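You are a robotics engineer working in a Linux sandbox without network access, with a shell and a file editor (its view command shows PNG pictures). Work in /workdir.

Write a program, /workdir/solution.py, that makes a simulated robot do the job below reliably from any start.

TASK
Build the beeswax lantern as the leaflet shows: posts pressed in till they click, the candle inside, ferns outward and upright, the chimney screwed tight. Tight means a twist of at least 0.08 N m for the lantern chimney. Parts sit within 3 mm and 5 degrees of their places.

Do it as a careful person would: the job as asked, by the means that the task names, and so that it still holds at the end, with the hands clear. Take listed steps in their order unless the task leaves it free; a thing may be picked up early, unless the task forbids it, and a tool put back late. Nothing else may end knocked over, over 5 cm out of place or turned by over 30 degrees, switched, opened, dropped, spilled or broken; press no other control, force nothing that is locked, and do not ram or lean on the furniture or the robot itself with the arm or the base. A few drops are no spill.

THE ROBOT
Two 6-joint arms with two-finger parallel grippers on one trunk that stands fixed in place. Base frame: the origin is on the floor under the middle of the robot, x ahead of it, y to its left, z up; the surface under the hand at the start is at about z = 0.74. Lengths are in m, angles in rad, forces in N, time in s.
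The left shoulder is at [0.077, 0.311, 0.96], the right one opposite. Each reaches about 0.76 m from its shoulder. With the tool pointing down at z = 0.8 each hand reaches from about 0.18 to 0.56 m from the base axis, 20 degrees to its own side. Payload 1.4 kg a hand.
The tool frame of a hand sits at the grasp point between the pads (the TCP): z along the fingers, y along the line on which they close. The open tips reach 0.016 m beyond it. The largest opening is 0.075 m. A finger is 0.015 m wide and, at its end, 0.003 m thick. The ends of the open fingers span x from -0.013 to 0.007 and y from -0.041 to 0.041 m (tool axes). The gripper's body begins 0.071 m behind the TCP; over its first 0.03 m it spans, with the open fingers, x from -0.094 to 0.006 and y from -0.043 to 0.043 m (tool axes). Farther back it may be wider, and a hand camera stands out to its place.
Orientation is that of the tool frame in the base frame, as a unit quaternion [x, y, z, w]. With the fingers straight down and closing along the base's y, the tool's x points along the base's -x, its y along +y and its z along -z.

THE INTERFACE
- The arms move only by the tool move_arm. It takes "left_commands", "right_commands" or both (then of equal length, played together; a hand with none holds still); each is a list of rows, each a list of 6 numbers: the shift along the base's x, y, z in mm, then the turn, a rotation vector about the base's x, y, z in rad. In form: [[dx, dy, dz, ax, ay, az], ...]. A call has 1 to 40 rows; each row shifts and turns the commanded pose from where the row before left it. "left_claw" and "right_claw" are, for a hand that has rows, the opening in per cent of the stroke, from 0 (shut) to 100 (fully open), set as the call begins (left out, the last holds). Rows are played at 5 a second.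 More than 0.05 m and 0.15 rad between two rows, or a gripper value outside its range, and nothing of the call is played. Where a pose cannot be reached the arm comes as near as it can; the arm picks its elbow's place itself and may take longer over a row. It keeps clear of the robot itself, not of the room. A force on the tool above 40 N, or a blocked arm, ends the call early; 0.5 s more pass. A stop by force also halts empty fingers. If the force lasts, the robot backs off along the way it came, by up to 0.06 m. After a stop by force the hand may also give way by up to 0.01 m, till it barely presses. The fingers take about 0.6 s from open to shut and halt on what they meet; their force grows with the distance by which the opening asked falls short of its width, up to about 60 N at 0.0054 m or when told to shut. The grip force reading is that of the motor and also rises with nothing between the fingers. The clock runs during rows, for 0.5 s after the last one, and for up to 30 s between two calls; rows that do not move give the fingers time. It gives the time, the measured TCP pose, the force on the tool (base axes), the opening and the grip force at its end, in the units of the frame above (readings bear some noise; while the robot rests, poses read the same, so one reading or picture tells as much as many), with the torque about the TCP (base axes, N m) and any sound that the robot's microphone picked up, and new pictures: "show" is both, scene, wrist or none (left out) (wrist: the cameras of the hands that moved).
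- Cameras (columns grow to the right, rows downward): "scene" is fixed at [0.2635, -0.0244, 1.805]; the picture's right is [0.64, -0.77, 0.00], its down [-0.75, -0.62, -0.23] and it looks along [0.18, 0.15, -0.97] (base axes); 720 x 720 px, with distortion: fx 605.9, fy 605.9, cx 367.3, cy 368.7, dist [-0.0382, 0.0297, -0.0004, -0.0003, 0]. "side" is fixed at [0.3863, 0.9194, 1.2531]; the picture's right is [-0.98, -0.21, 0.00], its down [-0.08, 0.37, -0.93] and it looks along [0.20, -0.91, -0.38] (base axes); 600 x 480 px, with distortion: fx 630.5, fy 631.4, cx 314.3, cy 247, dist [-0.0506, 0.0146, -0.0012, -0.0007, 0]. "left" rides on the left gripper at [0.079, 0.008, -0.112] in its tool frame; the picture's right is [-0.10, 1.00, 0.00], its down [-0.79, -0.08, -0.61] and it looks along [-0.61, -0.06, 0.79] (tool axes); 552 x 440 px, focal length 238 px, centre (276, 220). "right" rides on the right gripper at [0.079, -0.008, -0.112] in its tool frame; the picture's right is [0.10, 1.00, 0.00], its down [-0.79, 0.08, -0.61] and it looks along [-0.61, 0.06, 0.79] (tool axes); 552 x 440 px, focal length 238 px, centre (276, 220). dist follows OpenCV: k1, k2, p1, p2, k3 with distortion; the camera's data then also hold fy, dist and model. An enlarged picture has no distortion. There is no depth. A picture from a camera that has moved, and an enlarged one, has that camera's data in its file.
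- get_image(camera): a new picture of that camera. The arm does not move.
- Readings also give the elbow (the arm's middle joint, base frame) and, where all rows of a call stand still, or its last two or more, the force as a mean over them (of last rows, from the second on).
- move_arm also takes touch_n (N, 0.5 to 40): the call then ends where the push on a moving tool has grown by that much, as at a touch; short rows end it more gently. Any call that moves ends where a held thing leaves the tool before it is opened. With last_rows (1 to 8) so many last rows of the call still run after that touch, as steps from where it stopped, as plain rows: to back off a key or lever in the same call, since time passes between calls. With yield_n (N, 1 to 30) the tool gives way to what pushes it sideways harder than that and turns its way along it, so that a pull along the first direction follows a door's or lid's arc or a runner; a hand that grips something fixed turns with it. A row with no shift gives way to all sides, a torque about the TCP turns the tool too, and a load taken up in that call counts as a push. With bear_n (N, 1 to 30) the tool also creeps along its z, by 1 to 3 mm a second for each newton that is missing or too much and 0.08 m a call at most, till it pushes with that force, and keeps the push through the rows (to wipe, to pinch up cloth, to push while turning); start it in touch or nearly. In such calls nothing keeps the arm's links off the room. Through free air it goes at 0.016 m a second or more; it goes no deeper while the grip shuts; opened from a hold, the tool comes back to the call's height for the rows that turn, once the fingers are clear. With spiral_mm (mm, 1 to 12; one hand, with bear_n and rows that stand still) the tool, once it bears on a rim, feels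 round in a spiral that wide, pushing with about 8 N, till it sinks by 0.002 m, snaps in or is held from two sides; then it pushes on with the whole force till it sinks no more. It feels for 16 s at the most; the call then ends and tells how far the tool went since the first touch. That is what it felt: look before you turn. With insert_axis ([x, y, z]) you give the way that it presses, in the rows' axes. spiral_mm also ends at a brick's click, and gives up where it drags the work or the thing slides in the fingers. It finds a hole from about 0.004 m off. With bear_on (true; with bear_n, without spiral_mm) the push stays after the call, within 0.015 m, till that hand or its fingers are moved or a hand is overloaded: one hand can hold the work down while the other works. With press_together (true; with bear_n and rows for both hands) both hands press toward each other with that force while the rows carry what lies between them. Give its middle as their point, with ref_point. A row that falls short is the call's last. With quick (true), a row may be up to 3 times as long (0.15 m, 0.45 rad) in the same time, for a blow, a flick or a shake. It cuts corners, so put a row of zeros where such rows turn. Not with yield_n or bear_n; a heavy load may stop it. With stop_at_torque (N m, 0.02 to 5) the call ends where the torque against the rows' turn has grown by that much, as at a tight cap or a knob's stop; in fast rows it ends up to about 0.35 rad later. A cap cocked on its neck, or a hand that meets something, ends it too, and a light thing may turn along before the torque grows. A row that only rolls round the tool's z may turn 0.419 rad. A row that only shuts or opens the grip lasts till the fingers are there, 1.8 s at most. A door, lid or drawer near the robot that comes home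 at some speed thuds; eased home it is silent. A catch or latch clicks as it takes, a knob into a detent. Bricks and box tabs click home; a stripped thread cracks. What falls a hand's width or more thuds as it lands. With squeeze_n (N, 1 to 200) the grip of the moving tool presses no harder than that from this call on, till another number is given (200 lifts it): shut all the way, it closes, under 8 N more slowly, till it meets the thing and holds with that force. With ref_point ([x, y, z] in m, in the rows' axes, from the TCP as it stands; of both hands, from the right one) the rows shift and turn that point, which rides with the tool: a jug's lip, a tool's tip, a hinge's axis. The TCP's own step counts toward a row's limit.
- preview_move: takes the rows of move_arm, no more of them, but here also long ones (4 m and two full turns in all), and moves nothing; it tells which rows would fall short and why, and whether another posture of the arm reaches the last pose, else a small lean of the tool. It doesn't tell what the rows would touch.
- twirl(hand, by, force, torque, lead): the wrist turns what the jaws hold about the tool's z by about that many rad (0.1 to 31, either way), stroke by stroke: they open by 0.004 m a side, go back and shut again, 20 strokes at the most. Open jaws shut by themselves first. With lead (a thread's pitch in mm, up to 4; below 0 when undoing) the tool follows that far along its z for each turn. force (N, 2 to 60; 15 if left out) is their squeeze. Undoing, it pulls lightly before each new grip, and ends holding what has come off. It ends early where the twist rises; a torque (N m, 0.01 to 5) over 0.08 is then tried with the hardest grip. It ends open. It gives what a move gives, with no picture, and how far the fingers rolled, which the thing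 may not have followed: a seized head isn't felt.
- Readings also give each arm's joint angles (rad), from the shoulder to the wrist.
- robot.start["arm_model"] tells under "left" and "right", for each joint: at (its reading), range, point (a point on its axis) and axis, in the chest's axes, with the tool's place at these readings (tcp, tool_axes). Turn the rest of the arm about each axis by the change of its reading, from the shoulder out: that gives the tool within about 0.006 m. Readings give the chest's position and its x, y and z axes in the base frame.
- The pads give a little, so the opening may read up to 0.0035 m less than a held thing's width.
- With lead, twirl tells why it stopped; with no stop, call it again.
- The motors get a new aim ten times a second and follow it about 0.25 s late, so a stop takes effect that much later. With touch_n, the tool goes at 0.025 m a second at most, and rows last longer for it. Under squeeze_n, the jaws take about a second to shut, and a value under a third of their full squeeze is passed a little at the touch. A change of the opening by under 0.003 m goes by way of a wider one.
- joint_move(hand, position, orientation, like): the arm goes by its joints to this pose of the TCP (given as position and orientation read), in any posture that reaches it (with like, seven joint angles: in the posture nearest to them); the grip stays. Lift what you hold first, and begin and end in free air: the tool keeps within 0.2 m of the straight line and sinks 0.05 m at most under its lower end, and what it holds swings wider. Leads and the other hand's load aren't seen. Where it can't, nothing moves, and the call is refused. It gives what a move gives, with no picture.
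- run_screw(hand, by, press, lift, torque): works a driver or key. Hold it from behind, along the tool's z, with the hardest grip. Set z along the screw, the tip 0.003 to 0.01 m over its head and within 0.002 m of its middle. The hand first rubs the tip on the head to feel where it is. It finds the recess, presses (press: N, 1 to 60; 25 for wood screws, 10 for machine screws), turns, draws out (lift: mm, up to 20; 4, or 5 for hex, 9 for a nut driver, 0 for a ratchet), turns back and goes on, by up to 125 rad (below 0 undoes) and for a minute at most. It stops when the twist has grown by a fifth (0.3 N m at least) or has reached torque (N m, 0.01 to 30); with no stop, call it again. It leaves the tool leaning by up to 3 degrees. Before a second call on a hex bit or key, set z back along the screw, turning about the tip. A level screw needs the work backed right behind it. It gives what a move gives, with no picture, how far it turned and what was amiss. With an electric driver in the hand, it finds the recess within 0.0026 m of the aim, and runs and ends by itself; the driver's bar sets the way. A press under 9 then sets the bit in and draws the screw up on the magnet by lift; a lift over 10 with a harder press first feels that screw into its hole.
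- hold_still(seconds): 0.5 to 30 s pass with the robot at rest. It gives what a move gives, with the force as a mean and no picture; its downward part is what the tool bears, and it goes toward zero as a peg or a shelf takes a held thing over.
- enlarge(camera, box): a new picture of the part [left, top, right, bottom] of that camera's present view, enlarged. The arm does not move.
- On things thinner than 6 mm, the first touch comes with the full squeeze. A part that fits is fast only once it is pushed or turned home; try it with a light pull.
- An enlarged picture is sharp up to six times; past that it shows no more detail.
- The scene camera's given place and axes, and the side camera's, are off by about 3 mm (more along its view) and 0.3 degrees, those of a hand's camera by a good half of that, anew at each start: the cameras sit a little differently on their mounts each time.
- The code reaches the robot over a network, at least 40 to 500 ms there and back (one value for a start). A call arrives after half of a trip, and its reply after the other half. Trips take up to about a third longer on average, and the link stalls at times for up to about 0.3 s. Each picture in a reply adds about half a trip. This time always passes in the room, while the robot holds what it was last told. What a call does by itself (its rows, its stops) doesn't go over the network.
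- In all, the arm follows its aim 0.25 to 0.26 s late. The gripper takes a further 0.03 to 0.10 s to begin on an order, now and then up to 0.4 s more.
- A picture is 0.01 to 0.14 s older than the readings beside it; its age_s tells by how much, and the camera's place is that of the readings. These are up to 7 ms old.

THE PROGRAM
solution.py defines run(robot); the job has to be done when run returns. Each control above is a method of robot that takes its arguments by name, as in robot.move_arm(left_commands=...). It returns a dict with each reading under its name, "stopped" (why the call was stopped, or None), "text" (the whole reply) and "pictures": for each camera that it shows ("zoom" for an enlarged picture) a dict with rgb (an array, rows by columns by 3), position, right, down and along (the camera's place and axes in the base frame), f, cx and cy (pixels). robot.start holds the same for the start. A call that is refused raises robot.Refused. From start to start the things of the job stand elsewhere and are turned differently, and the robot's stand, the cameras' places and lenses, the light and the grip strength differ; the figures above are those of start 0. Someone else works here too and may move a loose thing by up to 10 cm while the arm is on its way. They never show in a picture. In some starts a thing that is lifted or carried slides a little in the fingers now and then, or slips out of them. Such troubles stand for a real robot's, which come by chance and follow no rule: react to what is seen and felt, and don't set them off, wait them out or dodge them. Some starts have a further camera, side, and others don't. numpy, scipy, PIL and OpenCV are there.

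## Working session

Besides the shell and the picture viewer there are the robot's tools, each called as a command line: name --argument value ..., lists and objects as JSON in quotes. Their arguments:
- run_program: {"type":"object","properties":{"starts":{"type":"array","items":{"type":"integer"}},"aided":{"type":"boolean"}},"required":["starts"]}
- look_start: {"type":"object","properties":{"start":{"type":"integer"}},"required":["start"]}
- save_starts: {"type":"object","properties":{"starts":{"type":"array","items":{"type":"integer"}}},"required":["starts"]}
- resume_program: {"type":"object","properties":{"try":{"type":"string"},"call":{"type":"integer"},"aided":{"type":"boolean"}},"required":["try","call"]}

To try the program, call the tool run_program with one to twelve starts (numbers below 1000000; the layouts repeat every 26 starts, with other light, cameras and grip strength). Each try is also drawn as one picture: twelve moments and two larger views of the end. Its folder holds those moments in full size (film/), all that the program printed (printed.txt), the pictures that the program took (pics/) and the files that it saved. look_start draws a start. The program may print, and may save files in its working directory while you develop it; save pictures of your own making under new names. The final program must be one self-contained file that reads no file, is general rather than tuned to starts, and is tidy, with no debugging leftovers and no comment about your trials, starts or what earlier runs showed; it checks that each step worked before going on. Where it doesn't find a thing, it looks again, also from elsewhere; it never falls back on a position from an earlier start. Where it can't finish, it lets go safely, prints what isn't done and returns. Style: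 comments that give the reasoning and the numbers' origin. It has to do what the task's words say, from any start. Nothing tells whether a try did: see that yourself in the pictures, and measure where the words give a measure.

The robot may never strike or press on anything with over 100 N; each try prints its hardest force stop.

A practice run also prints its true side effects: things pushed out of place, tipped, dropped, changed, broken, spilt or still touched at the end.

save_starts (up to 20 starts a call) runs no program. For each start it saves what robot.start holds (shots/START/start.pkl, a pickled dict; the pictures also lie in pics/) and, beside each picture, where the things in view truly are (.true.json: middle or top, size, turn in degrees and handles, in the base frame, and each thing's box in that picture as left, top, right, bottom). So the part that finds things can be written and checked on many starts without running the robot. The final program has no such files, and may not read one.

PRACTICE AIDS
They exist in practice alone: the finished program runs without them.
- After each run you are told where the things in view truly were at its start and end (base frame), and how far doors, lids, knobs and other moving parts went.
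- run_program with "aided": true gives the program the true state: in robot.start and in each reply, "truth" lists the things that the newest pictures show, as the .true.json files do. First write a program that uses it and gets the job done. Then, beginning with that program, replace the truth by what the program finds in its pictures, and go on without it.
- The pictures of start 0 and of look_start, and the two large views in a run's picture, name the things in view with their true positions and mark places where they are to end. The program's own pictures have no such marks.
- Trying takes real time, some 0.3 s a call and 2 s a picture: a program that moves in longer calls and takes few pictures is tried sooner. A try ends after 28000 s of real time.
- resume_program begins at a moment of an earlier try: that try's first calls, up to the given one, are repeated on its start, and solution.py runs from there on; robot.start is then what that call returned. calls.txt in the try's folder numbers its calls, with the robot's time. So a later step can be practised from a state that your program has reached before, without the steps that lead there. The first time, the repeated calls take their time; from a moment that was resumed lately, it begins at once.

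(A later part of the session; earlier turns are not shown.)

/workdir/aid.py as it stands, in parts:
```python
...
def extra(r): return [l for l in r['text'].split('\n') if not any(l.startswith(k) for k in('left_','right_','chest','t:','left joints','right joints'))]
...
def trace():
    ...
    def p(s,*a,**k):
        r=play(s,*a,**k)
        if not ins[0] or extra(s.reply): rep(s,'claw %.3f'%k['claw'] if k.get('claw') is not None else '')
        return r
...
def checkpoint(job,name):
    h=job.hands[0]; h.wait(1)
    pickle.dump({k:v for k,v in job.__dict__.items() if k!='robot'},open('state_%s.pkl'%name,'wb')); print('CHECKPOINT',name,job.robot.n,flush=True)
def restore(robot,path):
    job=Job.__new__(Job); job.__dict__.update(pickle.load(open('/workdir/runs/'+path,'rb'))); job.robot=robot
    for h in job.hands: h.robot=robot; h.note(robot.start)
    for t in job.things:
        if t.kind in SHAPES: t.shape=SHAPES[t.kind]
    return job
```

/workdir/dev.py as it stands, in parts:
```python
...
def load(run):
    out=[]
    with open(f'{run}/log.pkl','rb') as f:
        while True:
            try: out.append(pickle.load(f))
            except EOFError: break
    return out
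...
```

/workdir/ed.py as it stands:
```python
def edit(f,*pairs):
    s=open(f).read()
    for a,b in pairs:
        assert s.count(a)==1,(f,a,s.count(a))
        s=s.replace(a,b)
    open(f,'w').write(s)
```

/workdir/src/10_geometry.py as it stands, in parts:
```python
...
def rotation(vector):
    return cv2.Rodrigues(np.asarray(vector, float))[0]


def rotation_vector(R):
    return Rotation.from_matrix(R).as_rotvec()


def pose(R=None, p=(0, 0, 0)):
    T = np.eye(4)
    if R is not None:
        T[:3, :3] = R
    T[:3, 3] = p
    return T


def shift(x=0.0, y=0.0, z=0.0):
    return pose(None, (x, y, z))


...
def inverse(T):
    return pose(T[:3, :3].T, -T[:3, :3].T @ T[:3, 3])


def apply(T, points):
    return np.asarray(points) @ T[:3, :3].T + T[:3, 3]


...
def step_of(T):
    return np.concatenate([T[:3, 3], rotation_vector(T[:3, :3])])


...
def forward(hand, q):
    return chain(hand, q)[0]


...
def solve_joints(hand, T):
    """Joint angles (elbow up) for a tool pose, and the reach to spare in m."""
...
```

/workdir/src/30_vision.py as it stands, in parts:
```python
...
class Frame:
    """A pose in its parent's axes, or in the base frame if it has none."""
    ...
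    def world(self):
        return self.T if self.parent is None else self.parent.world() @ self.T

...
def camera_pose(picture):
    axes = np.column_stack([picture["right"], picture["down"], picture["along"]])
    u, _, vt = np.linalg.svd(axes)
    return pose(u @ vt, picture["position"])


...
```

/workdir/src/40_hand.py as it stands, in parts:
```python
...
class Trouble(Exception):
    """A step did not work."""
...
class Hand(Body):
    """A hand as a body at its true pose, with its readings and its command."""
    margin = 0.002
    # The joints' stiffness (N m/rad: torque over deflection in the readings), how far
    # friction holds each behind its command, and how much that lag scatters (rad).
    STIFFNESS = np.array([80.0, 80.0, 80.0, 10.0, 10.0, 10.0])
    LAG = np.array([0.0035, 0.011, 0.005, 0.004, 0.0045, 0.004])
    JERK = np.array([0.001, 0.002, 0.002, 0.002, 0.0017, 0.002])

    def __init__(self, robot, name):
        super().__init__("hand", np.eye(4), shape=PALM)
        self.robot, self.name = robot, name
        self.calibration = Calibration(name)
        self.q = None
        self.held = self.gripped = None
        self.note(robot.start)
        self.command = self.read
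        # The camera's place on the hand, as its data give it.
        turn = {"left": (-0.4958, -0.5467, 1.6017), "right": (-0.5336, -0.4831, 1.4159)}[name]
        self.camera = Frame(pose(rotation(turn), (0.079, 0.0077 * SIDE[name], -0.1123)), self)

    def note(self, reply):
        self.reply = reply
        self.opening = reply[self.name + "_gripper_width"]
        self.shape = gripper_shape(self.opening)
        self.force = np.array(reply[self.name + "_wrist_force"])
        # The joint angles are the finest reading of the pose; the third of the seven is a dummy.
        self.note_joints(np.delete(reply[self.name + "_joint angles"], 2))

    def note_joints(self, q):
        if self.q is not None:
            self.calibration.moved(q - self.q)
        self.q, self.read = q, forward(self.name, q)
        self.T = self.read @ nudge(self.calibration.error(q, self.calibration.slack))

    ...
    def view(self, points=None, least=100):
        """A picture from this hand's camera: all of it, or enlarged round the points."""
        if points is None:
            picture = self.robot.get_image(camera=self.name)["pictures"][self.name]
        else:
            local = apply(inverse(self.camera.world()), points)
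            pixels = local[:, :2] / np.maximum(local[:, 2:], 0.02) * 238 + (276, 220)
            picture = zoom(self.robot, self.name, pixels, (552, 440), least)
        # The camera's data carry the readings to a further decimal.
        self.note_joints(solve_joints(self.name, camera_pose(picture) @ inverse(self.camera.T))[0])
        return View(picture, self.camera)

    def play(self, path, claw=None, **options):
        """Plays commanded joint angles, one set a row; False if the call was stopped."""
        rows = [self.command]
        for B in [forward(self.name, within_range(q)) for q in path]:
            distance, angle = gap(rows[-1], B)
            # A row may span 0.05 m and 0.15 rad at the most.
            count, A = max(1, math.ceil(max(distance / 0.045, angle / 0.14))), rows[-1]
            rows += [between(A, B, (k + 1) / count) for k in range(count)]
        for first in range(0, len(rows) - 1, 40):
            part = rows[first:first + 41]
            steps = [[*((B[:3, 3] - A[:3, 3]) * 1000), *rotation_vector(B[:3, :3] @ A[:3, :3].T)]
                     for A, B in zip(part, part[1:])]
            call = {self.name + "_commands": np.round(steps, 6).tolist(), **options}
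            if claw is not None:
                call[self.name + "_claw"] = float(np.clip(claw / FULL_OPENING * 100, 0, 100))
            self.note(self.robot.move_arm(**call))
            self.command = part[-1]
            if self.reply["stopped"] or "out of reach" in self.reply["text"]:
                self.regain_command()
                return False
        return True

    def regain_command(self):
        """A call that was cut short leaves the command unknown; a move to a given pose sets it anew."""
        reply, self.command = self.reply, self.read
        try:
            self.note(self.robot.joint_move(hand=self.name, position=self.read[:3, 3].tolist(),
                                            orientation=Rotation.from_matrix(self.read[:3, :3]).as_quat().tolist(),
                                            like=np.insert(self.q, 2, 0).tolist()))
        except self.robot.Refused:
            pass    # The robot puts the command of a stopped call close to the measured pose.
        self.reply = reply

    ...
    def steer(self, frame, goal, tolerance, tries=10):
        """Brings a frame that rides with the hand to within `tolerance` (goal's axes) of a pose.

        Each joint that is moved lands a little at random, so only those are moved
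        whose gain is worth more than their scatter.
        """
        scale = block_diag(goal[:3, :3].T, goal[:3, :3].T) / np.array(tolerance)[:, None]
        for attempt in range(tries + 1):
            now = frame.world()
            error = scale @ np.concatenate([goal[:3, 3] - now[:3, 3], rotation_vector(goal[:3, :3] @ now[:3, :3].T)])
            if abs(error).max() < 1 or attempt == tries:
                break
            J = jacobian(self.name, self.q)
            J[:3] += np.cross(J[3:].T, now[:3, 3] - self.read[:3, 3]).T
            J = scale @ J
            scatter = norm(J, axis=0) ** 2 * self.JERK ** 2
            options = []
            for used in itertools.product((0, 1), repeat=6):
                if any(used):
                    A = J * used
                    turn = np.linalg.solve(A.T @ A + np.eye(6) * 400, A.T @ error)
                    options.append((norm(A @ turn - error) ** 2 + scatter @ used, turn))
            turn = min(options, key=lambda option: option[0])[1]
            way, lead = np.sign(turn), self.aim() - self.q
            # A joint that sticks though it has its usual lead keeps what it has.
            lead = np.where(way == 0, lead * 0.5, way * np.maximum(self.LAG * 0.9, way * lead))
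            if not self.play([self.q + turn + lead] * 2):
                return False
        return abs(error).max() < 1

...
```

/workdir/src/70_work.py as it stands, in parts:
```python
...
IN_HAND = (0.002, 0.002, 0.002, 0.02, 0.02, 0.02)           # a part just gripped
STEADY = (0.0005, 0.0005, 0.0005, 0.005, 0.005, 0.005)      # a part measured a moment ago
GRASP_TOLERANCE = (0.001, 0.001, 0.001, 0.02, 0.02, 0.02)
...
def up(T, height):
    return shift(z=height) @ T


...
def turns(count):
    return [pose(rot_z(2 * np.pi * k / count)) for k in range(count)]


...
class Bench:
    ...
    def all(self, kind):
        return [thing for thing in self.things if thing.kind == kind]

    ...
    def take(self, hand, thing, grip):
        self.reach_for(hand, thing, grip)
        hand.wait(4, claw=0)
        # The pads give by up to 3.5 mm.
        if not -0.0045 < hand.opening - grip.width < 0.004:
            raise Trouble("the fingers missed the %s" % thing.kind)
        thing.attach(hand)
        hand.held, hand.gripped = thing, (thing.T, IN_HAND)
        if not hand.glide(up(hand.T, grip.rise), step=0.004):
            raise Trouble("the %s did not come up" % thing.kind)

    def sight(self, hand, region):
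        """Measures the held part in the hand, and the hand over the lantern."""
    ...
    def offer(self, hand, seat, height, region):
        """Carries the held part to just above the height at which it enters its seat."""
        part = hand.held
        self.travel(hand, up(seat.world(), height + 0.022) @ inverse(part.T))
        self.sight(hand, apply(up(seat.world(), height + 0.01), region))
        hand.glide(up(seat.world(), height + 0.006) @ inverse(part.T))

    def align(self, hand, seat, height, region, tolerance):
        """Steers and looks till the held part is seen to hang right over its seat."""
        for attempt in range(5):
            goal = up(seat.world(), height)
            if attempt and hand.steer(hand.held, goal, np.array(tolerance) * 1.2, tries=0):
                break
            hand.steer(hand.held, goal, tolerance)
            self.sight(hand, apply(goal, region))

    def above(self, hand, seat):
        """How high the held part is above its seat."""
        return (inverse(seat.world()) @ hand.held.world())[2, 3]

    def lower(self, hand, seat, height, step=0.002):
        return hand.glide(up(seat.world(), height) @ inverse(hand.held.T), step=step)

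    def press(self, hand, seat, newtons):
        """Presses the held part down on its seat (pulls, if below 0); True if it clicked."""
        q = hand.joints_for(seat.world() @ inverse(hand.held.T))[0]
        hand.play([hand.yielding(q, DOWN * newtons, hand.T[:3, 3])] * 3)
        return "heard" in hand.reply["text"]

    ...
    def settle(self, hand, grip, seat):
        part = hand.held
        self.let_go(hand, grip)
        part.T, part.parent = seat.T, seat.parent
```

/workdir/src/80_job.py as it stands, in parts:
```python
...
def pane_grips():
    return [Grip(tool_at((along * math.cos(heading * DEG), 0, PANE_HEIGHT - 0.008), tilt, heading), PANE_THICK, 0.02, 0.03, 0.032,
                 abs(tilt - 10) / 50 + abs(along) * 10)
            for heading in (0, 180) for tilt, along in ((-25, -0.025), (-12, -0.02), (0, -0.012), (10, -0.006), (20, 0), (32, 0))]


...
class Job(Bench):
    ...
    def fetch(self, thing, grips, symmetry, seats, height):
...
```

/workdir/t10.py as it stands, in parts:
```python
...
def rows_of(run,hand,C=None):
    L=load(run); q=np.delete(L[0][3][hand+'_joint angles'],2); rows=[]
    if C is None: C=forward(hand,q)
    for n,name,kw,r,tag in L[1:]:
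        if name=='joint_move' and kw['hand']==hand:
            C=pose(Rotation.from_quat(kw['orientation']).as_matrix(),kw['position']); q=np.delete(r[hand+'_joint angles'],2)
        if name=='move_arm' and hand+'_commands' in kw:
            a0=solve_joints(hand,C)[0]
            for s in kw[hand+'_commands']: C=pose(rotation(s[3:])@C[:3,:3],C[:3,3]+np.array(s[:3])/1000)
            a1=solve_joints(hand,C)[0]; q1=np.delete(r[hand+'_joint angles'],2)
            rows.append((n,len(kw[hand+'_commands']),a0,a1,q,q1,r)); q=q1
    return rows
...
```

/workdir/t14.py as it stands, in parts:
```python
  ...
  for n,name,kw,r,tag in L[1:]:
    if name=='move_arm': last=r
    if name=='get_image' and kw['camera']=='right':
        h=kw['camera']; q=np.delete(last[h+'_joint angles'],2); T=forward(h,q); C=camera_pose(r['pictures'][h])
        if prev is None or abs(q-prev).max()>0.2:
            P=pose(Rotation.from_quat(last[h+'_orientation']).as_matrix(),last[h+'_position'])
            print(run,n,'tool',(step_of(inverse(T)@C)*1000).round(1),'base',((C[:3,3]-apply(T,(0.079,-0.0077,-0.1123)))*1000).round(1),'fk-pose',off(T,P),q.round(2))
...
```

```bash
cd /workdir && python - <<'EOF'
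from ed import edit
edit('src/40_hand.py',
("""    LAG = np.array([0.0035, 0.011, 0.005, 0.004, 0.0045, 0.004])
    JERK = np.array([0.001, 0.002, 0.002, 0.002, 0.0017, 0.002])
""","""    LAG = np.array([0.003, 0.0105, 0.0055, 0.0035, 0.0047, 0.004])
    JERK = np.array([0.0015, 0.003, 0.0023, 0.002, 0.0017, 0.002])
"""),
("""        self.note(robot.start)
        self.command = self.read
""","""        self.note(robot.start)
        self.regain_command()
        self.misplaced = []
"""),
("""        # The camera's data carry the readings to a further decimal.
        self.note_joints(solve_joints(self.name, camera_pose(picture) @ inverse(self.camera.T))[0])
""","""        # The camera's data carry the readings to a further decimal, apart from a constant shift.
        C = camera_pose(picture)
        self.misplaced.append(C[:3, 3] - (self.read @ self.camera.T)[:3, 3])
        C[:3, 3] -= np.mean(self.misplaced, 0)
        self.note_joints(solve_joints(self.name, C @ inverse(self.camera.T))[0])
"""),
('''        """A call that was cut short leaves the command unknown; a move to a given pose sets it anew."""''',
 '''        """Rows add to the last command, which no reading tells; a move to a given pose sets it anew."""'''),
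("way * np.maximum(self.LAG * 0.9, way * lead))","way * np.maximum(self.LAG, way * lead))"))
edit('src/70_work.py',
("""    def align(self, hand, seat, height, region, tolerance):
        \"\"\"Steers and looks till the held part is seen to hang right over its seat.\"\"\"
        for attempt in range(5):
            goal = up(seat.world(), height)
            if attempt and hand.steer(hand.held, goal, np.array(tolerance) * 1.2, tries=0):
                break
            hand.steer(hand.held, goal, tolerance)
            self.sight(hand, apply(goal, region))
""","""    def enter(self, hand, seat, height, region, tolerance):
        \"\"\"Pecks with the held part till it sinks into its seat, whose mouth is `height` up.

        The joints land up to a millimetre off at random, so the first pecks all aim
        at the measured place; later ones feel round it.
        \"\"\"
        part = hand.held
        around = [(0, 0)] * 4 + [(2, 0), (-2, 0), (0, 1.5), (0, -1.5), (0, 0), (0, 0), (3.5, 0), (-3.5, 0), (0, 2.5), (0, -2.5)]
        for attempt, offset in enumerate(around + around[2:]):
            def aim(z):
                return up(seat.world(), height + z) @ shift(*np.multiply(offset, tolerance[:2]))

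            if attempt % 4 == 0:
                hand.steer(part, aim(0.003), np.multiply(tolerance, 2), tries=4)
                self.sight(hand, apply(aim(0), region))
            hand.steer(part, aim(0.0025), tolerance, tries=6)
            hand.steer(part, aim(-0.005), tolerance, tries=1)
            stuck = self.above(hand, seat) - height
            if stuck < -0.0025:
                return
            # It stands on the rim, which tells its height better than a picture from above does.
            T, spread = hand.gripped
            hand.gripped = (T @ shift(z=-0.6 * stuck), spread)
            part.T = part.T @ shift(z=-0.6 * stuck)
        raise Trouble("the %s does not go in" % part.kind)
"""),
("hand.held, hand.gripped = thing, (thing.T, IN_HAND)","hand.held, hand.gripped = thing, (thing.T, EDGE_ON if thing.kind == \"pane\" else IN_HAND)"),
("STEADY =","EDGE_ON = (0.001, 0.002, 0.0003, 0.02, 0.008, 0.02)         # a gripped pane, whose depth the camera hardly sees\nSTEADY ="))
edit('aid.py',("for h in job.hands: h.robot=robot; h.note(robot.start)","for h in job.hands:\n        h.robot=robot; h.note(robot.start); h.__dict__.setdefault('misplaced',[]); h.regain_command()"))
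EOF
cat > solution.py <<'EOF'
import sys; sys.path.insert(0,'/workdir')
from aid import *
trace()
def run(robot):
    r=Log(robot); j=restore(r,'014_start7/state_candle.pkl'); L,R=j.hands
    base=j.all('base')[0]; rack=j.all('pane holder')[0]
    sides=[Frame(t@shift(0,-SOCKET_AT,BASE_HEIGHT),base) for t in turns(4)]
    H=POSTS_TOP-BASE_HEIGHT
    edge=np.array([(-0.06,0,-0.005),(0.06,0,0.005)])
    for k in (3,2,1,0):
        pane=min((p for p in j.all('pane') if p.parent is rack),key=lambda p:p.world()[0,3])
        h,g,seat=j.fetch(pane,pane_grips(),1,[sides[k]],0.112)
        j.offer(h,seat,H,edge)
        tol=(0.0006,0.0004,0.0012,0.015,0.012,0.006)
        for rpt in range(3):
            j.enter(h,seat,H,edge,tol)
            if rpt<2: j.lower(h,seat,H+0.006)
        j.lower(h,seat,0.0,0.004)
        j.press(h,seat,3)
        j.settle(h,g,seat)
    checkpoint(j,'panes')
EOF
cat > peek.sh <<'EOF'
#!/bin/bash
# peek.sh RUN PATTERN : lines of a run's trace
grep -E "$2" runs/$1/out.txt | sed 's/^ *//; s/  */ /g; s/\[ /[/g' | cut -c1-${3:-150}
EOF
chmod +x peek.sh
```

```text
(no output)
```

resume_program --try "014_start7" --call 240

```text
start 7: the program ran to its end; ended at 823 s after 346 calls; force stops 0; side effects: none; picture: runs/017_start7/film.png
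truly, at the start (base frame, m): lantern base middle [0.407, -0.05, 0.753], turned -140.0 degrees; votive candle middle [0.489, -0.485, 0.765], turned 82.0 degrees; beeswax pane middle [0.415, -0.369, 0.8], turned -92.0 degrees; beeswax pane middle [0.455, -0.37, 0.8], turned -92.0 degrees; beeswax pane middle [0.495, -0.372, 0.8], turned -92.0 degrees; beeswax pane middle [0.535, -0.374, 0.8], turned -92.0 degrees; lantern roof middle [0.585, 0.275, 0.755], turned -83.0 degrees; lantern post middle [0.386, 0.283, 0.814], turned -105.0 degrees; lantern post middle [0.374, 0.237, 0.814], turned -105.0 degrees; lantern post middle [0.361, 0.19, 0.814], turned -105.0 degrees; lantern post middle [0.349, 0.144, 0.814], turned -105.0 degrees; lantern chimney middle [0.394, -0.198, 0.762], turned 166.0 degrees; post holder middle [0.367, 0.213, 0.75], turned -105.0 degrees; pane holder middle [0.475, -0.371, 0.753], turned -92.0 degrees; roof rest middle [0.515, 0.231, 0.746], turned -58.0 degrees; leaflet middle [0.686, -0.08, 0.873], turned -99.0 degrees
truly, at the end (base frame, m): lantern base middle [0.305, -0.038, 0.753], turned -121.0 degrees; votive candle middle [0.304, -0.038, 0.785], turned 148.0 degrees; beeswax pane middle [0.332, 0.006, 0.82], turned 149.0 degrees; beeswax pane middle [0.349, -0.065, 0.82], turned 59.0 degrees; beeswax pane middle [0.278, -0.082, 0.82], turned -31.0 degrees; beeswax pane middle [0.26, -0.011, 0.82], turned -121.0 degrees; lantern roof middle [0.585, 0.275, 0.755], turned -83.0 degrees; lantern post middle [0.288, 0.034, 0.82], turned -122.0 degrees; lantern post middle [0.234, -0.055, 0.82], turned -122.0 degrees; lantern post middle [0.377, -0.021, 0.82], turned -122.0 degrees; lantern post middle [0.322, -0.109, 0.82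], turned -123.0 degrees; lantern chimney middle [0.394, -0.198, 0.762], turned 166.0 degrees; post holder middle [0.365, 0.214, 0.75], turned -105.0 degrees; roof rest middle [0.515, 0.231, 0.746], turned -58.0 degrees; leaflet middle [0.686, -0.08, 0.873], turned -99.0 degrees; pane holder middle [0.475, -0.371, 0.753], turned -92.0 degrees
```

```bash
cd /workdir && ./peek.sh 017_start7 "steer|enter|locate pane 0|CHECK|TROUB" 110 | awk '{printf "%s%s", $0, (NR%2?" || ":"\n")}' | head -70
```

```text
fit 3 locate pane 0.90/153 | pane [0.9, -0.6, -0.0, -2.9, -0.8, -3.4] || > enter(right,.,0.11,.,(0.0006,0.0004,0.0012,0.015,0.012,0.006)) #15
fit 5 locate pane 0.89/155 | pane [0.8, -0.6, -0.1, -3.4, 5.1, -3.5] || steer False 6 [-0.1 1.3 -0.1 12.5 -1.8 -1.6]
steer False 1 [-0.5 -0.2 -0.7 21.6 -3.3 -1.6] || > enter(right,.,0.11,.,(0.0006,0.0004,0.0012,0.015,0.012,0.006)) #25
fit 7 locate pane 0.90/154 | pane [1.4, -0.6, -0.1, -3.3, 2.0, -3.4] || steer False 6 [0.1 0.1 0. 17.6 1.5 -2.2]
steer False 1 [0. 0.3 -1.1 20.8 1.1 -2.2] || > enter(right,.,0.11,.,(0.0006,0.0004,0.0012,0.015,0.012,0.006)) #35
steer True 1 [0.2 0.6 1. 8.4 -0.9 -1.5] || fit 9 locate pane 0.89/153 | pane [0.8, -0.6, -0.0, -2.5, -0.6, -3.4]
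steer False 6 [0.3 1.3 -1.7 24.3 1.6 -0.3] || steer False 1 [-0.2 -1.8 4.1 10.7 3.8 -0.3]
steer True 6 [0.1 0.2 -0.4 13.4 3.2 -4. ] || steer False 1 [-0. -0.4 4.4 18.8 2.5 -3.1]
steer False 6 [0.3 1.9 -0.7 21.2 2.3 0.6] || steer False 1 [0.6 -1.6 4.7 10.5 4. 2.7]
steer True 4 [0.1 -0.1 0.3 9.5 6.8 -4. ] || steer False 1 [-0. -0.2 -0.2 23.4 4.7 -4.1]
steer True 1 [0.6 -0.5 0.7 7. 5.6 -3.4] || steer True 2 [-0.1 0.6 0.9 -2.7 -1.2 -1.2]
fit 13 locate pane 0.87/154 | pane [-0.0, -0.6, 0.0, 0.5, 11.3, -2.2] || > enter(right,.,0.11,.,(0.0006,0.0004,0.0012,0.015,0.012,0.006)) #85
fit 15 locate pane 0.85/156 | pane [-0.4, -0.7, 0.0, 0.0, 14.1, -1.7] || steer False 6 [-0.7 0.1 -0. 2.1 9.7 0.9]
steer False 1 [2.7 -1.1 4. -1.2 0.3 0.9] || steer False 6 [-1.8 1.4 -1.4 8.7 18.7 1.3]
steer False 1 [2.3 -0.1 4.4 1.8 -1.1 1.5] || steer False 6 [-1.4 0.9 -1. 6.3 14.1 1.1]
steer False 1 [1.1 0. 1.2 4. 7.5 1.2] || > enter(right,.,0.11,.,(0.0006,0.0004,0.0012,0.015,0.012,0.006)) #109
fit 17 locate pane 0.85/156 | pane [-0.6, -0.7, 0.0, 0.4, 11.2, -1.6] || steer True 2 [-0.4 0.3 -0.6 5.9 8.9 -1.5]
steer False 1 [2. -0.6 4.4 3.6 2.4 -1.5] || steer False 6 [-0.4 0.5 -0.3 8.9 14. -0.4]
steer False 1 [2.4 -0.4 5. 5.1 2.7 -1.3] || steer True 3 [0.5 -0. 0.5 4.8 4.4 3.6]
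steer True 1 [-0.1 0.2 0.7 5.9 7.1 3.6] || > enter(right,.,0.11,.,(0.0006,0.0004,0.0012,0.015,0.012,0.006)) #126
fit 19 locate pane 0.87/156 | pane [-0.2, -0.7, 0.0, 0.6, 6.5, -2.3] || steer False 6 [-0.3 0.1 1.1 6.4 13. 1.6]
steer False 1 [-0.1 -0. -0.5 6.8 13.9 1.6] || steer True 3 [-0. -0.9 0.1 7.2 8.6 -1. ]
steer True 4 [-0.4 0.6 -0.8 0.9 -7.1 1. ] || fit 23 locate pane 0.88/160 | pane [-0.6, 0.2, -0.1, 2.2, -6.6, -3.7]
> enter(right,.,0.11,.,(0.0006,0.0004,0.0012,0.015,0.012,0.006)) #160 || steer True 1 [-0.4 0.1 -0.8 -12.3 5.5 2.9]
fit 25 locate pane 0.89/162 | pane [-1.2, 0.1, -0.2, 1.6, -6.5, -3.0] || steer False 6 [-0.8 -0.2 0.1 -13.4 5.8 -2.6]
steer False 1 [-0.6 0.2 2.7 -12.3 5.1 1.4] || steer False 6 [-0.7 0. 1.8 -4.1 2.7 -2.6]
steer False 1 [0.5 0. 1.9 -4.5 -1.5 -2.7] || > enter(right,.,0.11,.,(0.0006,0.0004,0.0012,0.015,0.012,0.006)) #178
steer True 1 [-0.8 -0.1 -0.6 -16.9 7.2 -1. ] || fit 27 locate pane 0.88/162 | pane [-1.3, 0.1, -0.2, 2.3, -9.9, -3.1]
steer False 6 [-0.6 -0.5 0.4 -21.3 3.5 -2.2] || steer False 1 [-1. 0.1 1.1 -14.1 4. 4.8]
> enter(right,.,0.11,.,(0.0006,0.0004,0.0012,0.015,0.012,0.006)) #189 || fit 29 locate pane 0.89/158 | pane [-0.9, 0.1, -0.1, 1.7, -3.9, -4.4]
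steer False 6 [-0.2 0. 1.2 -20.9 -2.7 0.1] || steer False 1 [-0.7 0.3 1.5 -19.1 -3.4 2.1]
steer True 1 [-0.4 -0.3 -0.5 -1.7 2. -0.2] || fit 33 locate pane 0.79/155 | pane [0.7, -0.1, 0.0, -3.7, -2.8, -1.5]
> enter(right,.,0.11,.,(0.0006,0.0004,0.0012,0.015,0.012,0.006)) #217 || steer True 2 [0.1 0.4 -0.3 -0.1 -20.9 -2.3]
fit 35 locate pane 0.79/158 | pane [0.6, -0.1, 0.0, -3.9, -2.3, -2.1] || steer False 6 [-0.4 0.1 -0.4 -0.7 -16. -1.9]
steer False 1 [-1.8 0.2 3.8 -0.2 -5.9 -1.8] || steer False 6 [0.5 0.1 2.5 -1.1 -14.5 -2.3]
steer False 1 [-2.3 0.4 4.8 -0.6 -5.5 -2.2] || steer True 4 [-0.3 0.2 0.4 -0.8 -7.4 -2.2]
steer False 1 [-3.1 0.4 4.3 -0.3 0.6 -2.1] || steer True 4 [0.2 0.3 -0.4 -0.5 -7.3 -2.3]
steer False 1 [-3. 0.4 4.6 -0.4 1.7 -2.1] || steer True 1 [-0.6 0.1 -2.2 -1. -7.1 -2.2]
fit 37 locate pane 0.77/154 | pane [0.5, -0.1, 0.0, -4.5, 4.3, -2.5] || steer True 2 [-0.4 0.3 -0.6 -3.2 -6.9 -0.2]
steer False 1 [-0.1 0.3 5.4 -3.3 -7.8 -0.2] || steer True 4 [0. 0.2 0.7 -4. -8.8 -3.2]
steer False 1 [-2.2 0.4 4.9 -3.7 -2.8 -3.1] || steer True 3 [0.5 -0.3 -0.4 -3.4 -8.6 1.8]
steer False 1 [-2.3 -0.1 5.3 -2.9 -0.6 1.9] || steer False 6 [0.3 0. -1.4 -10.1 -14.9 0.6]
steer False 1 [-0.5 0.1 1.2 -10. -10.8 0.7] || > enter(right,.,0.11,.,(0.0006,0.0004,0.0012,0.015,0.012,0.006)) #268
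fit 39 locate pane 0.78/157 | pane [1.0, -0.1, 0.0, -4.1, -0.5, -1.6] || steer False 6 [-1.1 0. 0.5 -0.4 -17.4 0.8]
steer False 1 [-2.1 0.5 4.6 0. -3.2 -0.4] || steer False 6 [1.1 0.4 -2.7 -2.1 -23.9 -4.6]
steer False 1 [0.4 0.6 3.5 -0.5 -3.8 -2.3] || steer True 2 [0.3 0. 0.3 -2.5 0.4 2.2]
steer False 1 [-2.3 1. 5.3 -1.8 10.4 0.3] || steer True 4 [-0.1 -0. 0.9 -7.5 8.9 -0.7]
steer False 1 [0.4 0. -2. -9.7 -18.9 -1.2] || > enter(right,.,0.11,.,(0.0006,0.0004,0.0012,0.015,0.012,0.006)) #293
steer True 1 [0.3 0. -1.3 -3.7 -21.3 -1.9] || fit 41 locate pane 0.82/158 | pane [0.8, -0.1, -0.0, -4.6, 5.3, -1.5]
steer False 6 [0.4 -0.1 -0.2 -2.3 -13.4 3.7] || steer False 1 [-1. 0. 4.2 -2. -9.4 3.7]
steer True 5 [0.4 -0.1 0.6 -1.9 -7.4 3.8] || steer False 1 [-2.6 0.1 6.2 -1.3 2.5 3.9]
steer False 6 [1.2 -0.2 -0.2 -2.6 -5.3 -0.9] || steer False 1 [0.8 -0.1 5.8 -2.5 -4.3 -0.8]
steer False 6 [0.5 0.1 0.9 -2.1 -17.3 -0.9] || steer False 1 [-2.2 0.3 5.6 -0.8 1.6 -0.6]
steer True 1 [0.6 0.2 -1.8 -1.4 -6.2 -1.1] || fit 43 locate pane 0.81/158 | pane [0.9, -0.1, -0.0, -4.1, 0.3, -1.9]
steer False 6 [0.7 0.2 0.6 -7.2 -13.7 -1.5] || steer False 1 [-2. 0.4 4.7 -6.6 -4.7 -1.4]
steer False 6 [1.5 0.2 -3.5 -8. -17.6 -3.6] || steer False 1 [-0.1 0.1 1.7 -8.4 -11.6 -8.4]
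CHECKPOINT panes 346 || 
```

```bash
cd /workdir && cat > t11.py <<'EOF'
from t10 import *
f=lambda v:' '.join('%4d'%round(x*1000) for x in v)
for n,k,a0,a1,q0,q1,r in rows_of('runs/017_start7','right'):
  if 215<n<256 or 14<n<26: print(n,k,'| new lead',f(a1-q0),'| moved',f(q1-q0),'| lead after',f(a1-q1),r['right_wrist_force'])
EOF
python t11.py
```

```text
15 4 | new lead  -16  -35   98  -75   -6  -19 | moved  -10  -16   86  -66   -2   -5 | lead after   -6  -19   12   -9   -4  -14 [2.6, 2.0, 1.3]
18 2 | new lead   -3   -9    4   -3   11   -8 | moved    0    0    0    7    4    0 | lead after   -3   -9    4  -10    7   -8 [-0.8, -0.8, -0.3]
19 2 | new lead   -1   15    2  -20    9  -13 | moved    0    3    5  -21    2   -7 | lead after   -1   12   -3    1    7   -6 [-1.4, -2.1, -1.2]
20 2 | new lead   -1    6   -1   11    3   -3 | moved    0    0    0   10   -2    0 | lead after   -1    6   -1    1    5   -3 [-0.5, -0.4, -1.4]
21 2 | new lead    0    3   -1    0    3   11 | moved    2    0   -2    6    0    5 | lead after   -2    3    1   -6    3    6 [-1.2, -2.9, -1.2]
22 2 | new lead   -1    1    1  -13    1   -8 | moved   -2    2   -3   -7    0   -2 | lead after    1   -1    4   -6    1   -6 [-1.9, -2.0, -2.3]
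23 2 | new lead  -11    0    2   -3  -16  -16 | moved   -9    2   -4    7  -12  -10 | lead after   -2   -2    6  -10   -4   -6 [-2.1, -2.9, -1.3]
24 2 | new lead   -1   29    3  -18   -2   -3 | moved    0   17    6  -14    0    0 | lead after   -1   12   -3   -4   -2   -3 [-1.4, 0.7, -0.3]
25 8 | new lead    8  -40   -6   11    3   -5 | moved    7  -21   -9   14    1   -2 | lead after    1  -19    3   -3    2   -3 [0.0, 0.5, -1.5]
217 4 | new lead    5  -29   99  -86    9    6 | moved    2   -7   75  -68    0    2 | lead after    3  -22   24  -18    9    4 [1.5, 2.0, 0.2]
218 2 | new lead    1   19   12   -9   14    2 | moved   -2   17   -2    3    5    2 | lead after    3    2   14  -12    9    0 [-1.3, -1.6, -0.5]
219 2 | new lead    2  -16    7  -15    4   -6 | moved    0    0   -4    0    2    0 | lead after    2  -16   11  -15    2   -6 [-0.8, 0.3, -2.2]
222 2 | new lead    1   -8    5   -8   -7   -3 | moved    0    0   -7    4   -2    0 | lead after    1   -8   12  -12   -5   -3 [-0.4, -0.7, -1.0]
223 2 | new lead    1  -30   46  -37   -8   -2 | moved    0  -10   27  -20   -2    0 | lead after    1  -20   19  -17   -6   -2 [1.6, 3.3, 0.6]
224 2 | new lead    0  -25    9   -8   -3   -1 | moved   -2   -9    0    2    0    0 | lead after    2  -16    9  -10   -3   -1 [1.5, 1.7, -0.7]
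225 2 | new lead    1   -8    5   -5   -1   -5 | moved    0    0   -2    2    0    0 | lead after    1   -8    7   -7   -1   -5 [-0.8, -0.6, -1.5]
226 2 | new lead    1   16    3  -10   -1   -2 | moved    2   16   -4    0    2    0 | lead after   -1    0    7  -10   -3   -2 [-0.1, -1.3, -0.9]
227 2 | new lead   -1  -18    4   -5   -1   -1 | moved    0   -2   -5    3   -2    0 | lead after   -1  -16    9   -8    1   -1 [-0.1, -0.1, -1.7]
228 2 | new lead    0  -28   53  -47    0   -1 | moved    0   -9   25  -26    0    0 | lead after    0  -19   28  -21    0   -1 [1.3, 1.2, 0.8]
229 2 | new lead    0  -29   14   11    0    0 | moved   -2   -7   -2   13    0    0 | lead after    2  -22   16   -2    0    0 [0.8, 0.7, -0.5]
230 2 | new lead    1  -11    8   -8    0    0 | moved    0    0   -5    3    0    0 | lead after    1  -11   13  -11    0    0 [-0.4, -1.4, -2.1]
231 2 | new lead    0   -5    7  -13    0    0 | moved    0    0   -7    2    0    0 | lead after    0   -5   14  -15    0    0 [-1.6, -2.0, -2.1]
232 2 | new lead    0   19    7   -8    0    0 | moved    0   20   -2    3    0    0 | lead after    0   -1    9  -11    0    0 [-2.1, -1.1, -1.5]
233 2 | new lead    0  -22    4   -5    0    0 | moved    0   -2   -5    5    0    0 | lead after    0  -20    9  -10    0    0 [0.0, -0.3, -1.2]
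234 2 | new lead    0  -27    5   -5    0    0 | moved   -1   -7   -6    6    0    0 | lead after    1  -20   11  -11    0    0 [-0.8, -0.1, -1.4]
235 2 | new lead    1  -10   50  -50    0    0 | moved    0   -2   23  -30    0    0 | lead after    1   -8   27  -20    0    0 [1.2, 2.0, 2.2]
236 2 | new lead    0  -19   13   12    0    0 | moved    1   -2    0   12    2    0 | lead after   -1  -17   13    0   -2    0 [0.6, 0.7, -0.4]
237 2 | new lead    0  -23    7   -7   -1    0 | moved    0   -3   -2    0   -2    0 | lead after    0  -20    9   -7    1    0 [1.0, 0.2, -0.7]
238 2 | new lead    0  -10    4   -9    1    0 | moved    0    0    0    0    0    0 | lead after    0  -10    4   -9    1    0 [0.0, -0.7, -1.3]
239 2 | new lead    0   -5    2  -11    0    0 | moved    0    0   -3    0    0    0 | lead after    0   -5    5  -11    0    0 [-0.5, -0.6, -1.3]
240 2 | new lead    0   -2   36  -40    0    0 | moved    0    0   14  -22    0    0 | lead after    0   -2   22  -18    0    0 [1.3, 0.9, 3.4]
241 2 | new lead    0  -19   11   15    0    0 | moved    0   -2    0   10    2    0 | lead after    0  -17   11    5   -2    0 [-0.1, -0.2, -1.5]
242 2 | new lead    0  -22    6    2   -1    0 | moved    2   -2   -5    9    0    0 | lead after   -2  -20   11   -7   -1    0 [-0.4, -2.4, -0.6]
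243 2 | new lead   -1  -10    5  -11    0    0 | moved    0    2   -2    0    0    0 | lead after   -1  -12    7  -11    0    0 [-0.7, -0.6, -1.4]
244 2 | new lead    0   -6    4  -13    0    0 | moved    0    0    0   -2    0    0 | lead after    0   -6    4  -11    0    0 [-0.7, -1.4, -1.8]
245 2 | new lead    0   -3   33  -39    0    0 | moved   -3    0   10  -19   -2    0 | lead after    3   -3   23  -20    2    0 [0.4, 0.0, 0.8]
246 2 | new lead    1  -20   12   18    1    0 | moved    0   -2   -1   12    0    0 | lead after    1  -18   13    6    1    0 [-0.3, 0.1, -1.0]
249 2 | new lead    1  -23    6   11   -7   -8 | moved    1   -7   -4    7    0   -4 | lead after    0  -16   10    4   -7   -4 [0.6, 0.8, -0.9]
250 2 | new lead    0   15    5    2  -11   -2 | moved   -1   14   -9    5   -3    0 | lead after    1    1   14   -3   -8   -2 [-1.3, -1.4, -0.9]
251 2 | new lead    1    1   41  -28   -4   -1 | moved    0    0    6   -5    0    0 | lead after    1    1   35  -23   -4   -1 [1.4, 1.8, 5.1]
252 2 | new lead    0    0  -12  -12   -2    7 | moved    1    6  -23    9    1    4 | lead after   -1   -6   11  -21   -3    3 [0.6, 0.8, 0.3]
253 2 | new lead    0   -3   16  -10   -1    2 | moved   -1    1    0    0    0    0 | lead after    1   -4   16  -10   -1    2 [0.4, 0.5, 0.0]
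254 2 | new lead    0   -2   21   -5   -1    1 | moved    0    0    0    7    0    0 | lead after    0   -2   21  -12   -1    1 [-0.8, 0.3, 0.5]
255 2 | new lead    0   -1   10  -14    0    0 | moved    0    4   -4    1    0    0 | lead after    0   -5   14  -15    0    0 [-1.7, -1.5, -1.0]
```

```bash
cd /workdir && cat > t11.py <<'EOF'
from t10 import *
f=lambda v:' '.join('%4d'%round(x*1000) for x in v)
for n,k,a0,a1,q0,q1,r in rows_of('runs/017_start7','right'):
  if k>2 and (n<90 or 195<n<222): print(n,k,'| moved',f(q1-q0),'| lead after',f(a1-q1),'cart',f(step_of(inverse(forward('right',q1))@forward('right',a1))),r['right_gripper_width'],extra(r))
EOF
python t11.py
```

```text
3 23 | moved -1063  198 -394  609 -226 -1586 | lead after   -1    6   13   -7   -6   -5 cart    1    2    5   -9   -8    1 0.0196 []
6 8 | moved   47   10  130 -148    0   42 | lead after    5   11    2   -3  -10    6 cart   -2    0    5   -9  -12    5 0.0196 []
9 9 | moved   -5   44   60 -105   -1    1 | lead after   -2    8    9   -6   -7    6 cart    1    3    5   -7   -9   11 0.0196 []
10 4 | moved   -2    0    9   -7   -2    0 | lead after    0    8    0    1   -5    6 cart    0    1    3   -7   -6    9 0.0038 []
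11 10 | moved    4  -35  -70  114    3    0 | lead after   -3  -20   -6    4    3   -2 cart   -1   -2   -8   20    7   -6 0.0038 []
12 40 | moved 1106  112 -669  420  681 3184 | lead after   -1  -19   13   -5    1   -1 cart   -2   -2   -4   -9   -2    4 0.0038 []
15 4 | moved  -10  -16   86  -66   -2   -5 | lead after   -6  -19   12   -9   -4  -14 cart   -3   -1   -4  -14    1   -3 0.0038 []
25 8 | moved    7  -21   -9   14    1   -2 | lead after    1  -19    3   -3    2   -3 cart   -2   -1   -6  -18   -4    2 0.0038 []
35 8 | moved   -3  -15  -17   22   -4   -4 | lead after   -2  -20    2   -6   -5   -6 cart   -3    0   -7  -23    2    4 0.0038 []
65 28 | moved   -7    2  415 -442   -7   -7 | lead after   -2   13    4   -4   -8   -5 cart    3   -2    5   11   10   -7 0.0038 []
66 3 | moved    2    2    0    0    0    0 | lead after    2   14    9    0   -7   -1 cart    5   -4    7   20   10  -10 0.0038 []
68 3 | moved    2    0    0    0    0    0 | lead after   -2    2    0    0    0    0 cart    0    0    1    3    0    1 0.0138 []
69 8 | moved   -2  -28  -89  121    0   -2 | lead after   -2  -14   -6    3    6   -3 cart   -4    1   -6  -14   -8    5 0.0138 []
70 24 | moved -1058  -22  -18   73 -167   28 | lead after   -5   13    4   -6   -7   -5 cart    0   -1    6   11    8   -1 0.02 []
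73 8 | moved  -15   36   86 -127    9  -19 | lead after   -4    9   11   -7    3   -8 cart   -1   -3    6   14   -1   -7 0.02 []
77 9 | moved    5   30   72 -104    0    2 | lead after    3   10    8  -12    9    6 cart    1   -1    6    7   -8    2 0.02 []
80 4 | moved   -4    0    0    1   -2    0 | lead after    4    2    0    5    5    1 cart    1   -1    1    7   -4   -4 0.0038 []
81 10 | moved    6  -35  -66  107    2   -2 | lead after    1  -13  -13    8    2   -3 cart   -2    3   -8  -18   -5    0 0.0038 []
82 38 | moved  879 -143 -280  284 -257 -1747 | lead after    2  -14   10   -7   -3   -4 cart    0    1   -3    1  -12   -6 0.0038 []
85 4 | moved   -9  -26  105  -85   -5    2 | lead after   -2  -18   11  -10   -3    6 cart    0    0   -4    3  -17    6 0.0038 []
199 28 | moved  -12   65  337 -412  -16   -4 | lead after   -2   11   25  -32    1   -4 cart    1   -2    9    5    0   -3 0.0037 []
200 3 | moved    5   -2    4   -4    3    2 | lead after    0   13   24  -26    9   -2 cart    1   -4    9   14   -5   -4 0.0037 []
202 3 | moved    0    0    0    0    0    0 | lead after    0    2    0   -2    1    0 cart    0    0    1    0   -1    0 0.0138 []
203 8 | moved   -5  -41  -96  138    0   -4 | lead after    0  -14    1   -1    5   -2 cart   -2    0   -3  -11   -9    0 0.0138 []
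204 28 | moved -885  771 -1220  513 -330 -2953 | lead after   -1   16   -3   -1   -6   -5 cart    0    0    7  -10   -7   -2 0.0197 []
207 8 | moved   22  -23  181 -160   -4   16 | lead after    1  -14   17  -15   -5    0 cart   -2   -1   -2   12   -4   -4 0.0197 []
210 9 | moved   -1    4  110 -123    0   -2 | lead after   -7    8   16   -9   -2   -5 cart    4    3    7  -14   -4    5 0.0197 []
212 4 | moved    0    0    0    4    1    0 | lead after   -4    4   17   -8    4   -3 cart    3    3    6  -13    3    3 0.0036 []
213 10 | moved   -2   -2 -114  122    0    0 | lead after   -4  -15   -4    2    4   -3 cart    1   -1   -8   17    5   -2 0.0036 []
214 32 | moved 1080 -616  491  -73  137 1590 | lead after    5  -18   20  -13    9    6 cart    2    1   -1    9  -10    1 0.0036 []
217 4 | moved    2   -7   75  -68    0    2 | lead after    3  -22   24  -18    9    4 cart    1    0   -1   10  -15    1 0.0036 []
```

```bash
cd /workdir && head -c 1500 runs/017_start7/calls.txt | tail -3; cat > t15.py <<'EOF'
from aid import *
def replay(run,hand,f):
    L=load(run); q=np.delete(L[0][3][hand+'_joint angles'],2); C=forward(hand,q); res=[]
    for n,name,kw,r,tag in L[1:]:
        if name=='joint_move' and kw['hand']==hand:
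            C=pose(Rotation.from_quat(kw['orientation']).as_matrix(),kw['position']); q=np.delete(r[hand+'_joint angles'],2)
        if name=='move_arm' and hand+'_commands' in kw:
            for s in kw[hand+'_commands']:
                s=f(np.array(s)); C=pose(rotation(s[3:])@C[:3,:3],C[:3,3]+s[:3]/1000)
            a=solve_joints(hand,C)[0]; q1=np.delete(r[hand+'_joint angles'],2); mv=q1-q; q=q1
            e=np.where(abs(mv)>0.003,a-q1-np.sign(mv)*Hand.LAG,np.nan); res.append((n,*e*1000))
    return np.array(res)
import warnings; warnings.simplefilter('ignore')
for nm,f in(('exact',lambda s:s),('rot3',lambda s:np.r_[s[:3],s[3:].round(3)]),('mm1',lambda s:np.r_[s[:3].round(1),s[3:]]),('both',lambda s:np.r_[s[:3].round(1),s[3:].round(3)])):
    R=replay('runs/017_start7','right',f); print(nm)
    for a,b in((0,12),(12,65),(69,82),(82,135),(140,157),(157,199),(203,214),(214,260),(260,340)):
        m=(R[:,0]>=a)&(R[:,0]<b); print('   ',a,np.nanmedian(R[m,1:],0).round(0))
EOF
python t15.py
```

```text
77 137.6 s get_image
78 137.8 s enlarge
7exact
    0 [ 1. -4. -0.  0. -1.  1.]
    12 [-1. -3.  7. -6.  2. -2.]
    69 [-1. -2. -0. -2. -2. -4.]
    82 [ 0. -5.  9. -5.  1. -1.]
    140 [-2. -3.  8. -7.  3. -1.]
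    157 [-1. -4. 10. -8.  5. -3.]
    203 [ 2. -3.  9. -5. -1. -1.]
    214 [  4.  -9.  17. -14.   4.   0.]
    260 [  3.  -7.  16. -12.   2.  -1.]
rot3
    0 [ 0. -4.  3. -4. -4. -0.]
    12 [-3. -5.  7. -5. -2. -3.]
    69 [ -5.  -1.   0.  -1. -12.  -4.]
    82 [ 1.  3. -0.  5.  2. -3.]
    140 [ -7.  -5.  15. -15. -10.  -9.]
    157 [ -9.  -6.  13. -12. -10. -12.]
    203 [  5.  10. -12.  11.  18.  -6.]
    214 [  0.   7.  -5.   8.  -6. -11.]
    260 [ -1.   9.  -4.   8.  -9. -13.]
mm1
    0 [ 2. -4. -1.  0. -1.  1.]
    12 [-2. -2.  4. -3.  2. -2.]
    69 [-1. -3. -2. -1. -2. -4.]
    82 [ 1. -3.  3. -0.  1. -1.]
    140 [-1. -0.  3. -3.  4.  0.]
    157 [ 0. -0.  1. -3.  5. -1.]
    203 [ 3.  1. -5.  4. -1.  1.]
    214 [ 3. -4.  2. -3.  4.  0.]
    260 [ 1. -3.  2. -2.  2. -1.]
both
    0 [ 1. -4.  1. -4. -4.  0.]
    12 [-3. -3.  3. -3. -2. -3.]
    69 [ -5.  -2.  -1.  -0. -12.  -4.]
    82 [ 1.  5. -7.  9.  3. -3.]
    140 [ -6.  -4.   9. -11. -10.  -8.]
    157 [ -8.  -2.   4.  -7. -10. -11.]
    203 [  7.  14. -28.  23.  18.  -4.]
    214 [ -1.  12. -21.  18.  -6. -11.]
    260 [ -2.  13. -18.  18.  -9. -14.]
```

```bash
cd /workdir && python - <<'EOF'
from ed import edit
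edit('src/40_hand.py',
("""        for first in range(0, len(rows) - 1, 40):
            part = rows[first:first + 41]
            steps = [[*((B[:3, 3] - A[:3, 3]) * 1000), *rotation_vector(B[:3, :3] @ A[:3, :3].T)]
                     for A, B in zip(part, part[1:])]
            call = {self.name + "_commands": np.round(steps, 6).tolist(), **options}
""","""        for first in range(1, len(rows), 40):
            call = {self.name + "_commands": [self.row_to(T) for T in rows[first:first + 40]], **options}
"""),
("            self.command = part[-1]\n",""),
("""    def regain_command(self):""",'''    def row_to(self, T):
        """The next row. The robot counts in tenths of a mm, so the command is kept as it is rounded."""
        way = (T[:3, 3] - self.command[:3, 3]).round(4)
        turn = rotation_vector(T[:3, :3] @ self.command[:3, :3].T).round(4)
        self.command = pose(rotation(turn) @ self.command[:3, :3], self.command[:3, 3] + way)
        return [*(way * 1000).tolist(), *turn.tolist()]

    def regain_command(self):'''))
EOF
```

```text
(no output)
```

resume_program --try "014_start7" --call 240

```text
start 7: the program crashed; ended at 600 s after 206 calls; force stops 0; side effects: ln pane0 is still touched; picture: runs/018_start7/film.png
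truly, at the start (base frame, m): lantern base middle [0.407, -0.05, 0.753], turned -140.0 degrees; votive candle middle [0.489, -0.485, 0.765], turned 82.0 degrees; beeswax pane middle [0.415, -0.369, 0.8], turned -92.0 degrees; beeswax pane middle [0.455, -0.37, 0.8], turned -92.0 degrees; beeswax pane middle [0.495, -0.372, 0.8], turned -92.0 degrees; beeswax pane middle [0.535, -0.374, 0.8], turned -92.0 degrees; lantern roof middle [0.585, 0.275, 0.755], turned -83.0 degrees; lantern post middle [0.386, 0.283, 0.814], turned -105.0 degrees; lantern post middle [0.374, 0.237, 0.814], turned -105.0 degrees; lantern post middle [0.361, 0.19, 0.814], turned -105.0 degrees; lantern post middle [0.349, 0.144, 0.814], turned -105.0 degrees; lantern chimney middle [0.394, -0.198, 0.762], turned 166.0 degrees; post holder middle [0.367, 0.213, 0.75], turned -105.0 degrees; pane holder middle [0.475, -0.371, 0.753], turned -92.0 degrees; roof rest middle [0.515, 0.231, 0.746], turned -58.0 degrees; leaflet middle [0.686, -0.08, 0.873], turned -99.0 degrees
truly, at the end (base frame, m): lantern base middle [0.305, -0.038, 0.753], turned -121.0 degrees; votive candle middle [0.304, -0.038, 0.785], turned 148.0 degrees; beeswax pane middle [0.332, 0.005, 0.928], turned 149.0 degrees; beeswax pane middle [0.455, -0.37, 0.8], turned -92.0 degrees; beeswax pane middle [0.495, -0.372, 0.8], turned -92.0 degrees; beeswax pane middle [0.535, -0.374, 0.8], turned -92.0 degrees; lantern roof middle [0.585, 0.275, 0.755], turned -83.0 degrees; lantern post middle [0.288, 0.034, 0.82], turned -122.0 degrees; lantern post middle [0.234, -0.055, 0.82], turned -122.0 degrees; lantern post middle [0.377, -0.021, 0.82], turned -122.0 degrees; lantern post middle [0.322, -0.109, 0.82],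 turned -123.0 degrees; lantern chimney middle [0.394, -0.198, 0.762], turned 166.0 degrees; post holder middle [0.365, 0.214, 0.75], turned -105.0 degrees; roof rest middle [0.515, 0.231, 0.746], turned -58.0 degrees; leaflet middle [0.686, -0.08, 0.873], turned -99.0 degrees
Traceback (most recent call last):
  File "solution.py", line 16, in run
    j.enter(h,seat,H,edge,tol)
    ~~~~~~~^^^^^^^^^^^^^^^^^^^
  File "/workdir/aid.py", line 60, in g
    r=f(s,*a,**k)
  File "/workdir/src/70_work.py", line 207, in enter
    raise Trouble("the %s does not go in" % part.kind)
lib.Trouble: the pane does not go in
```

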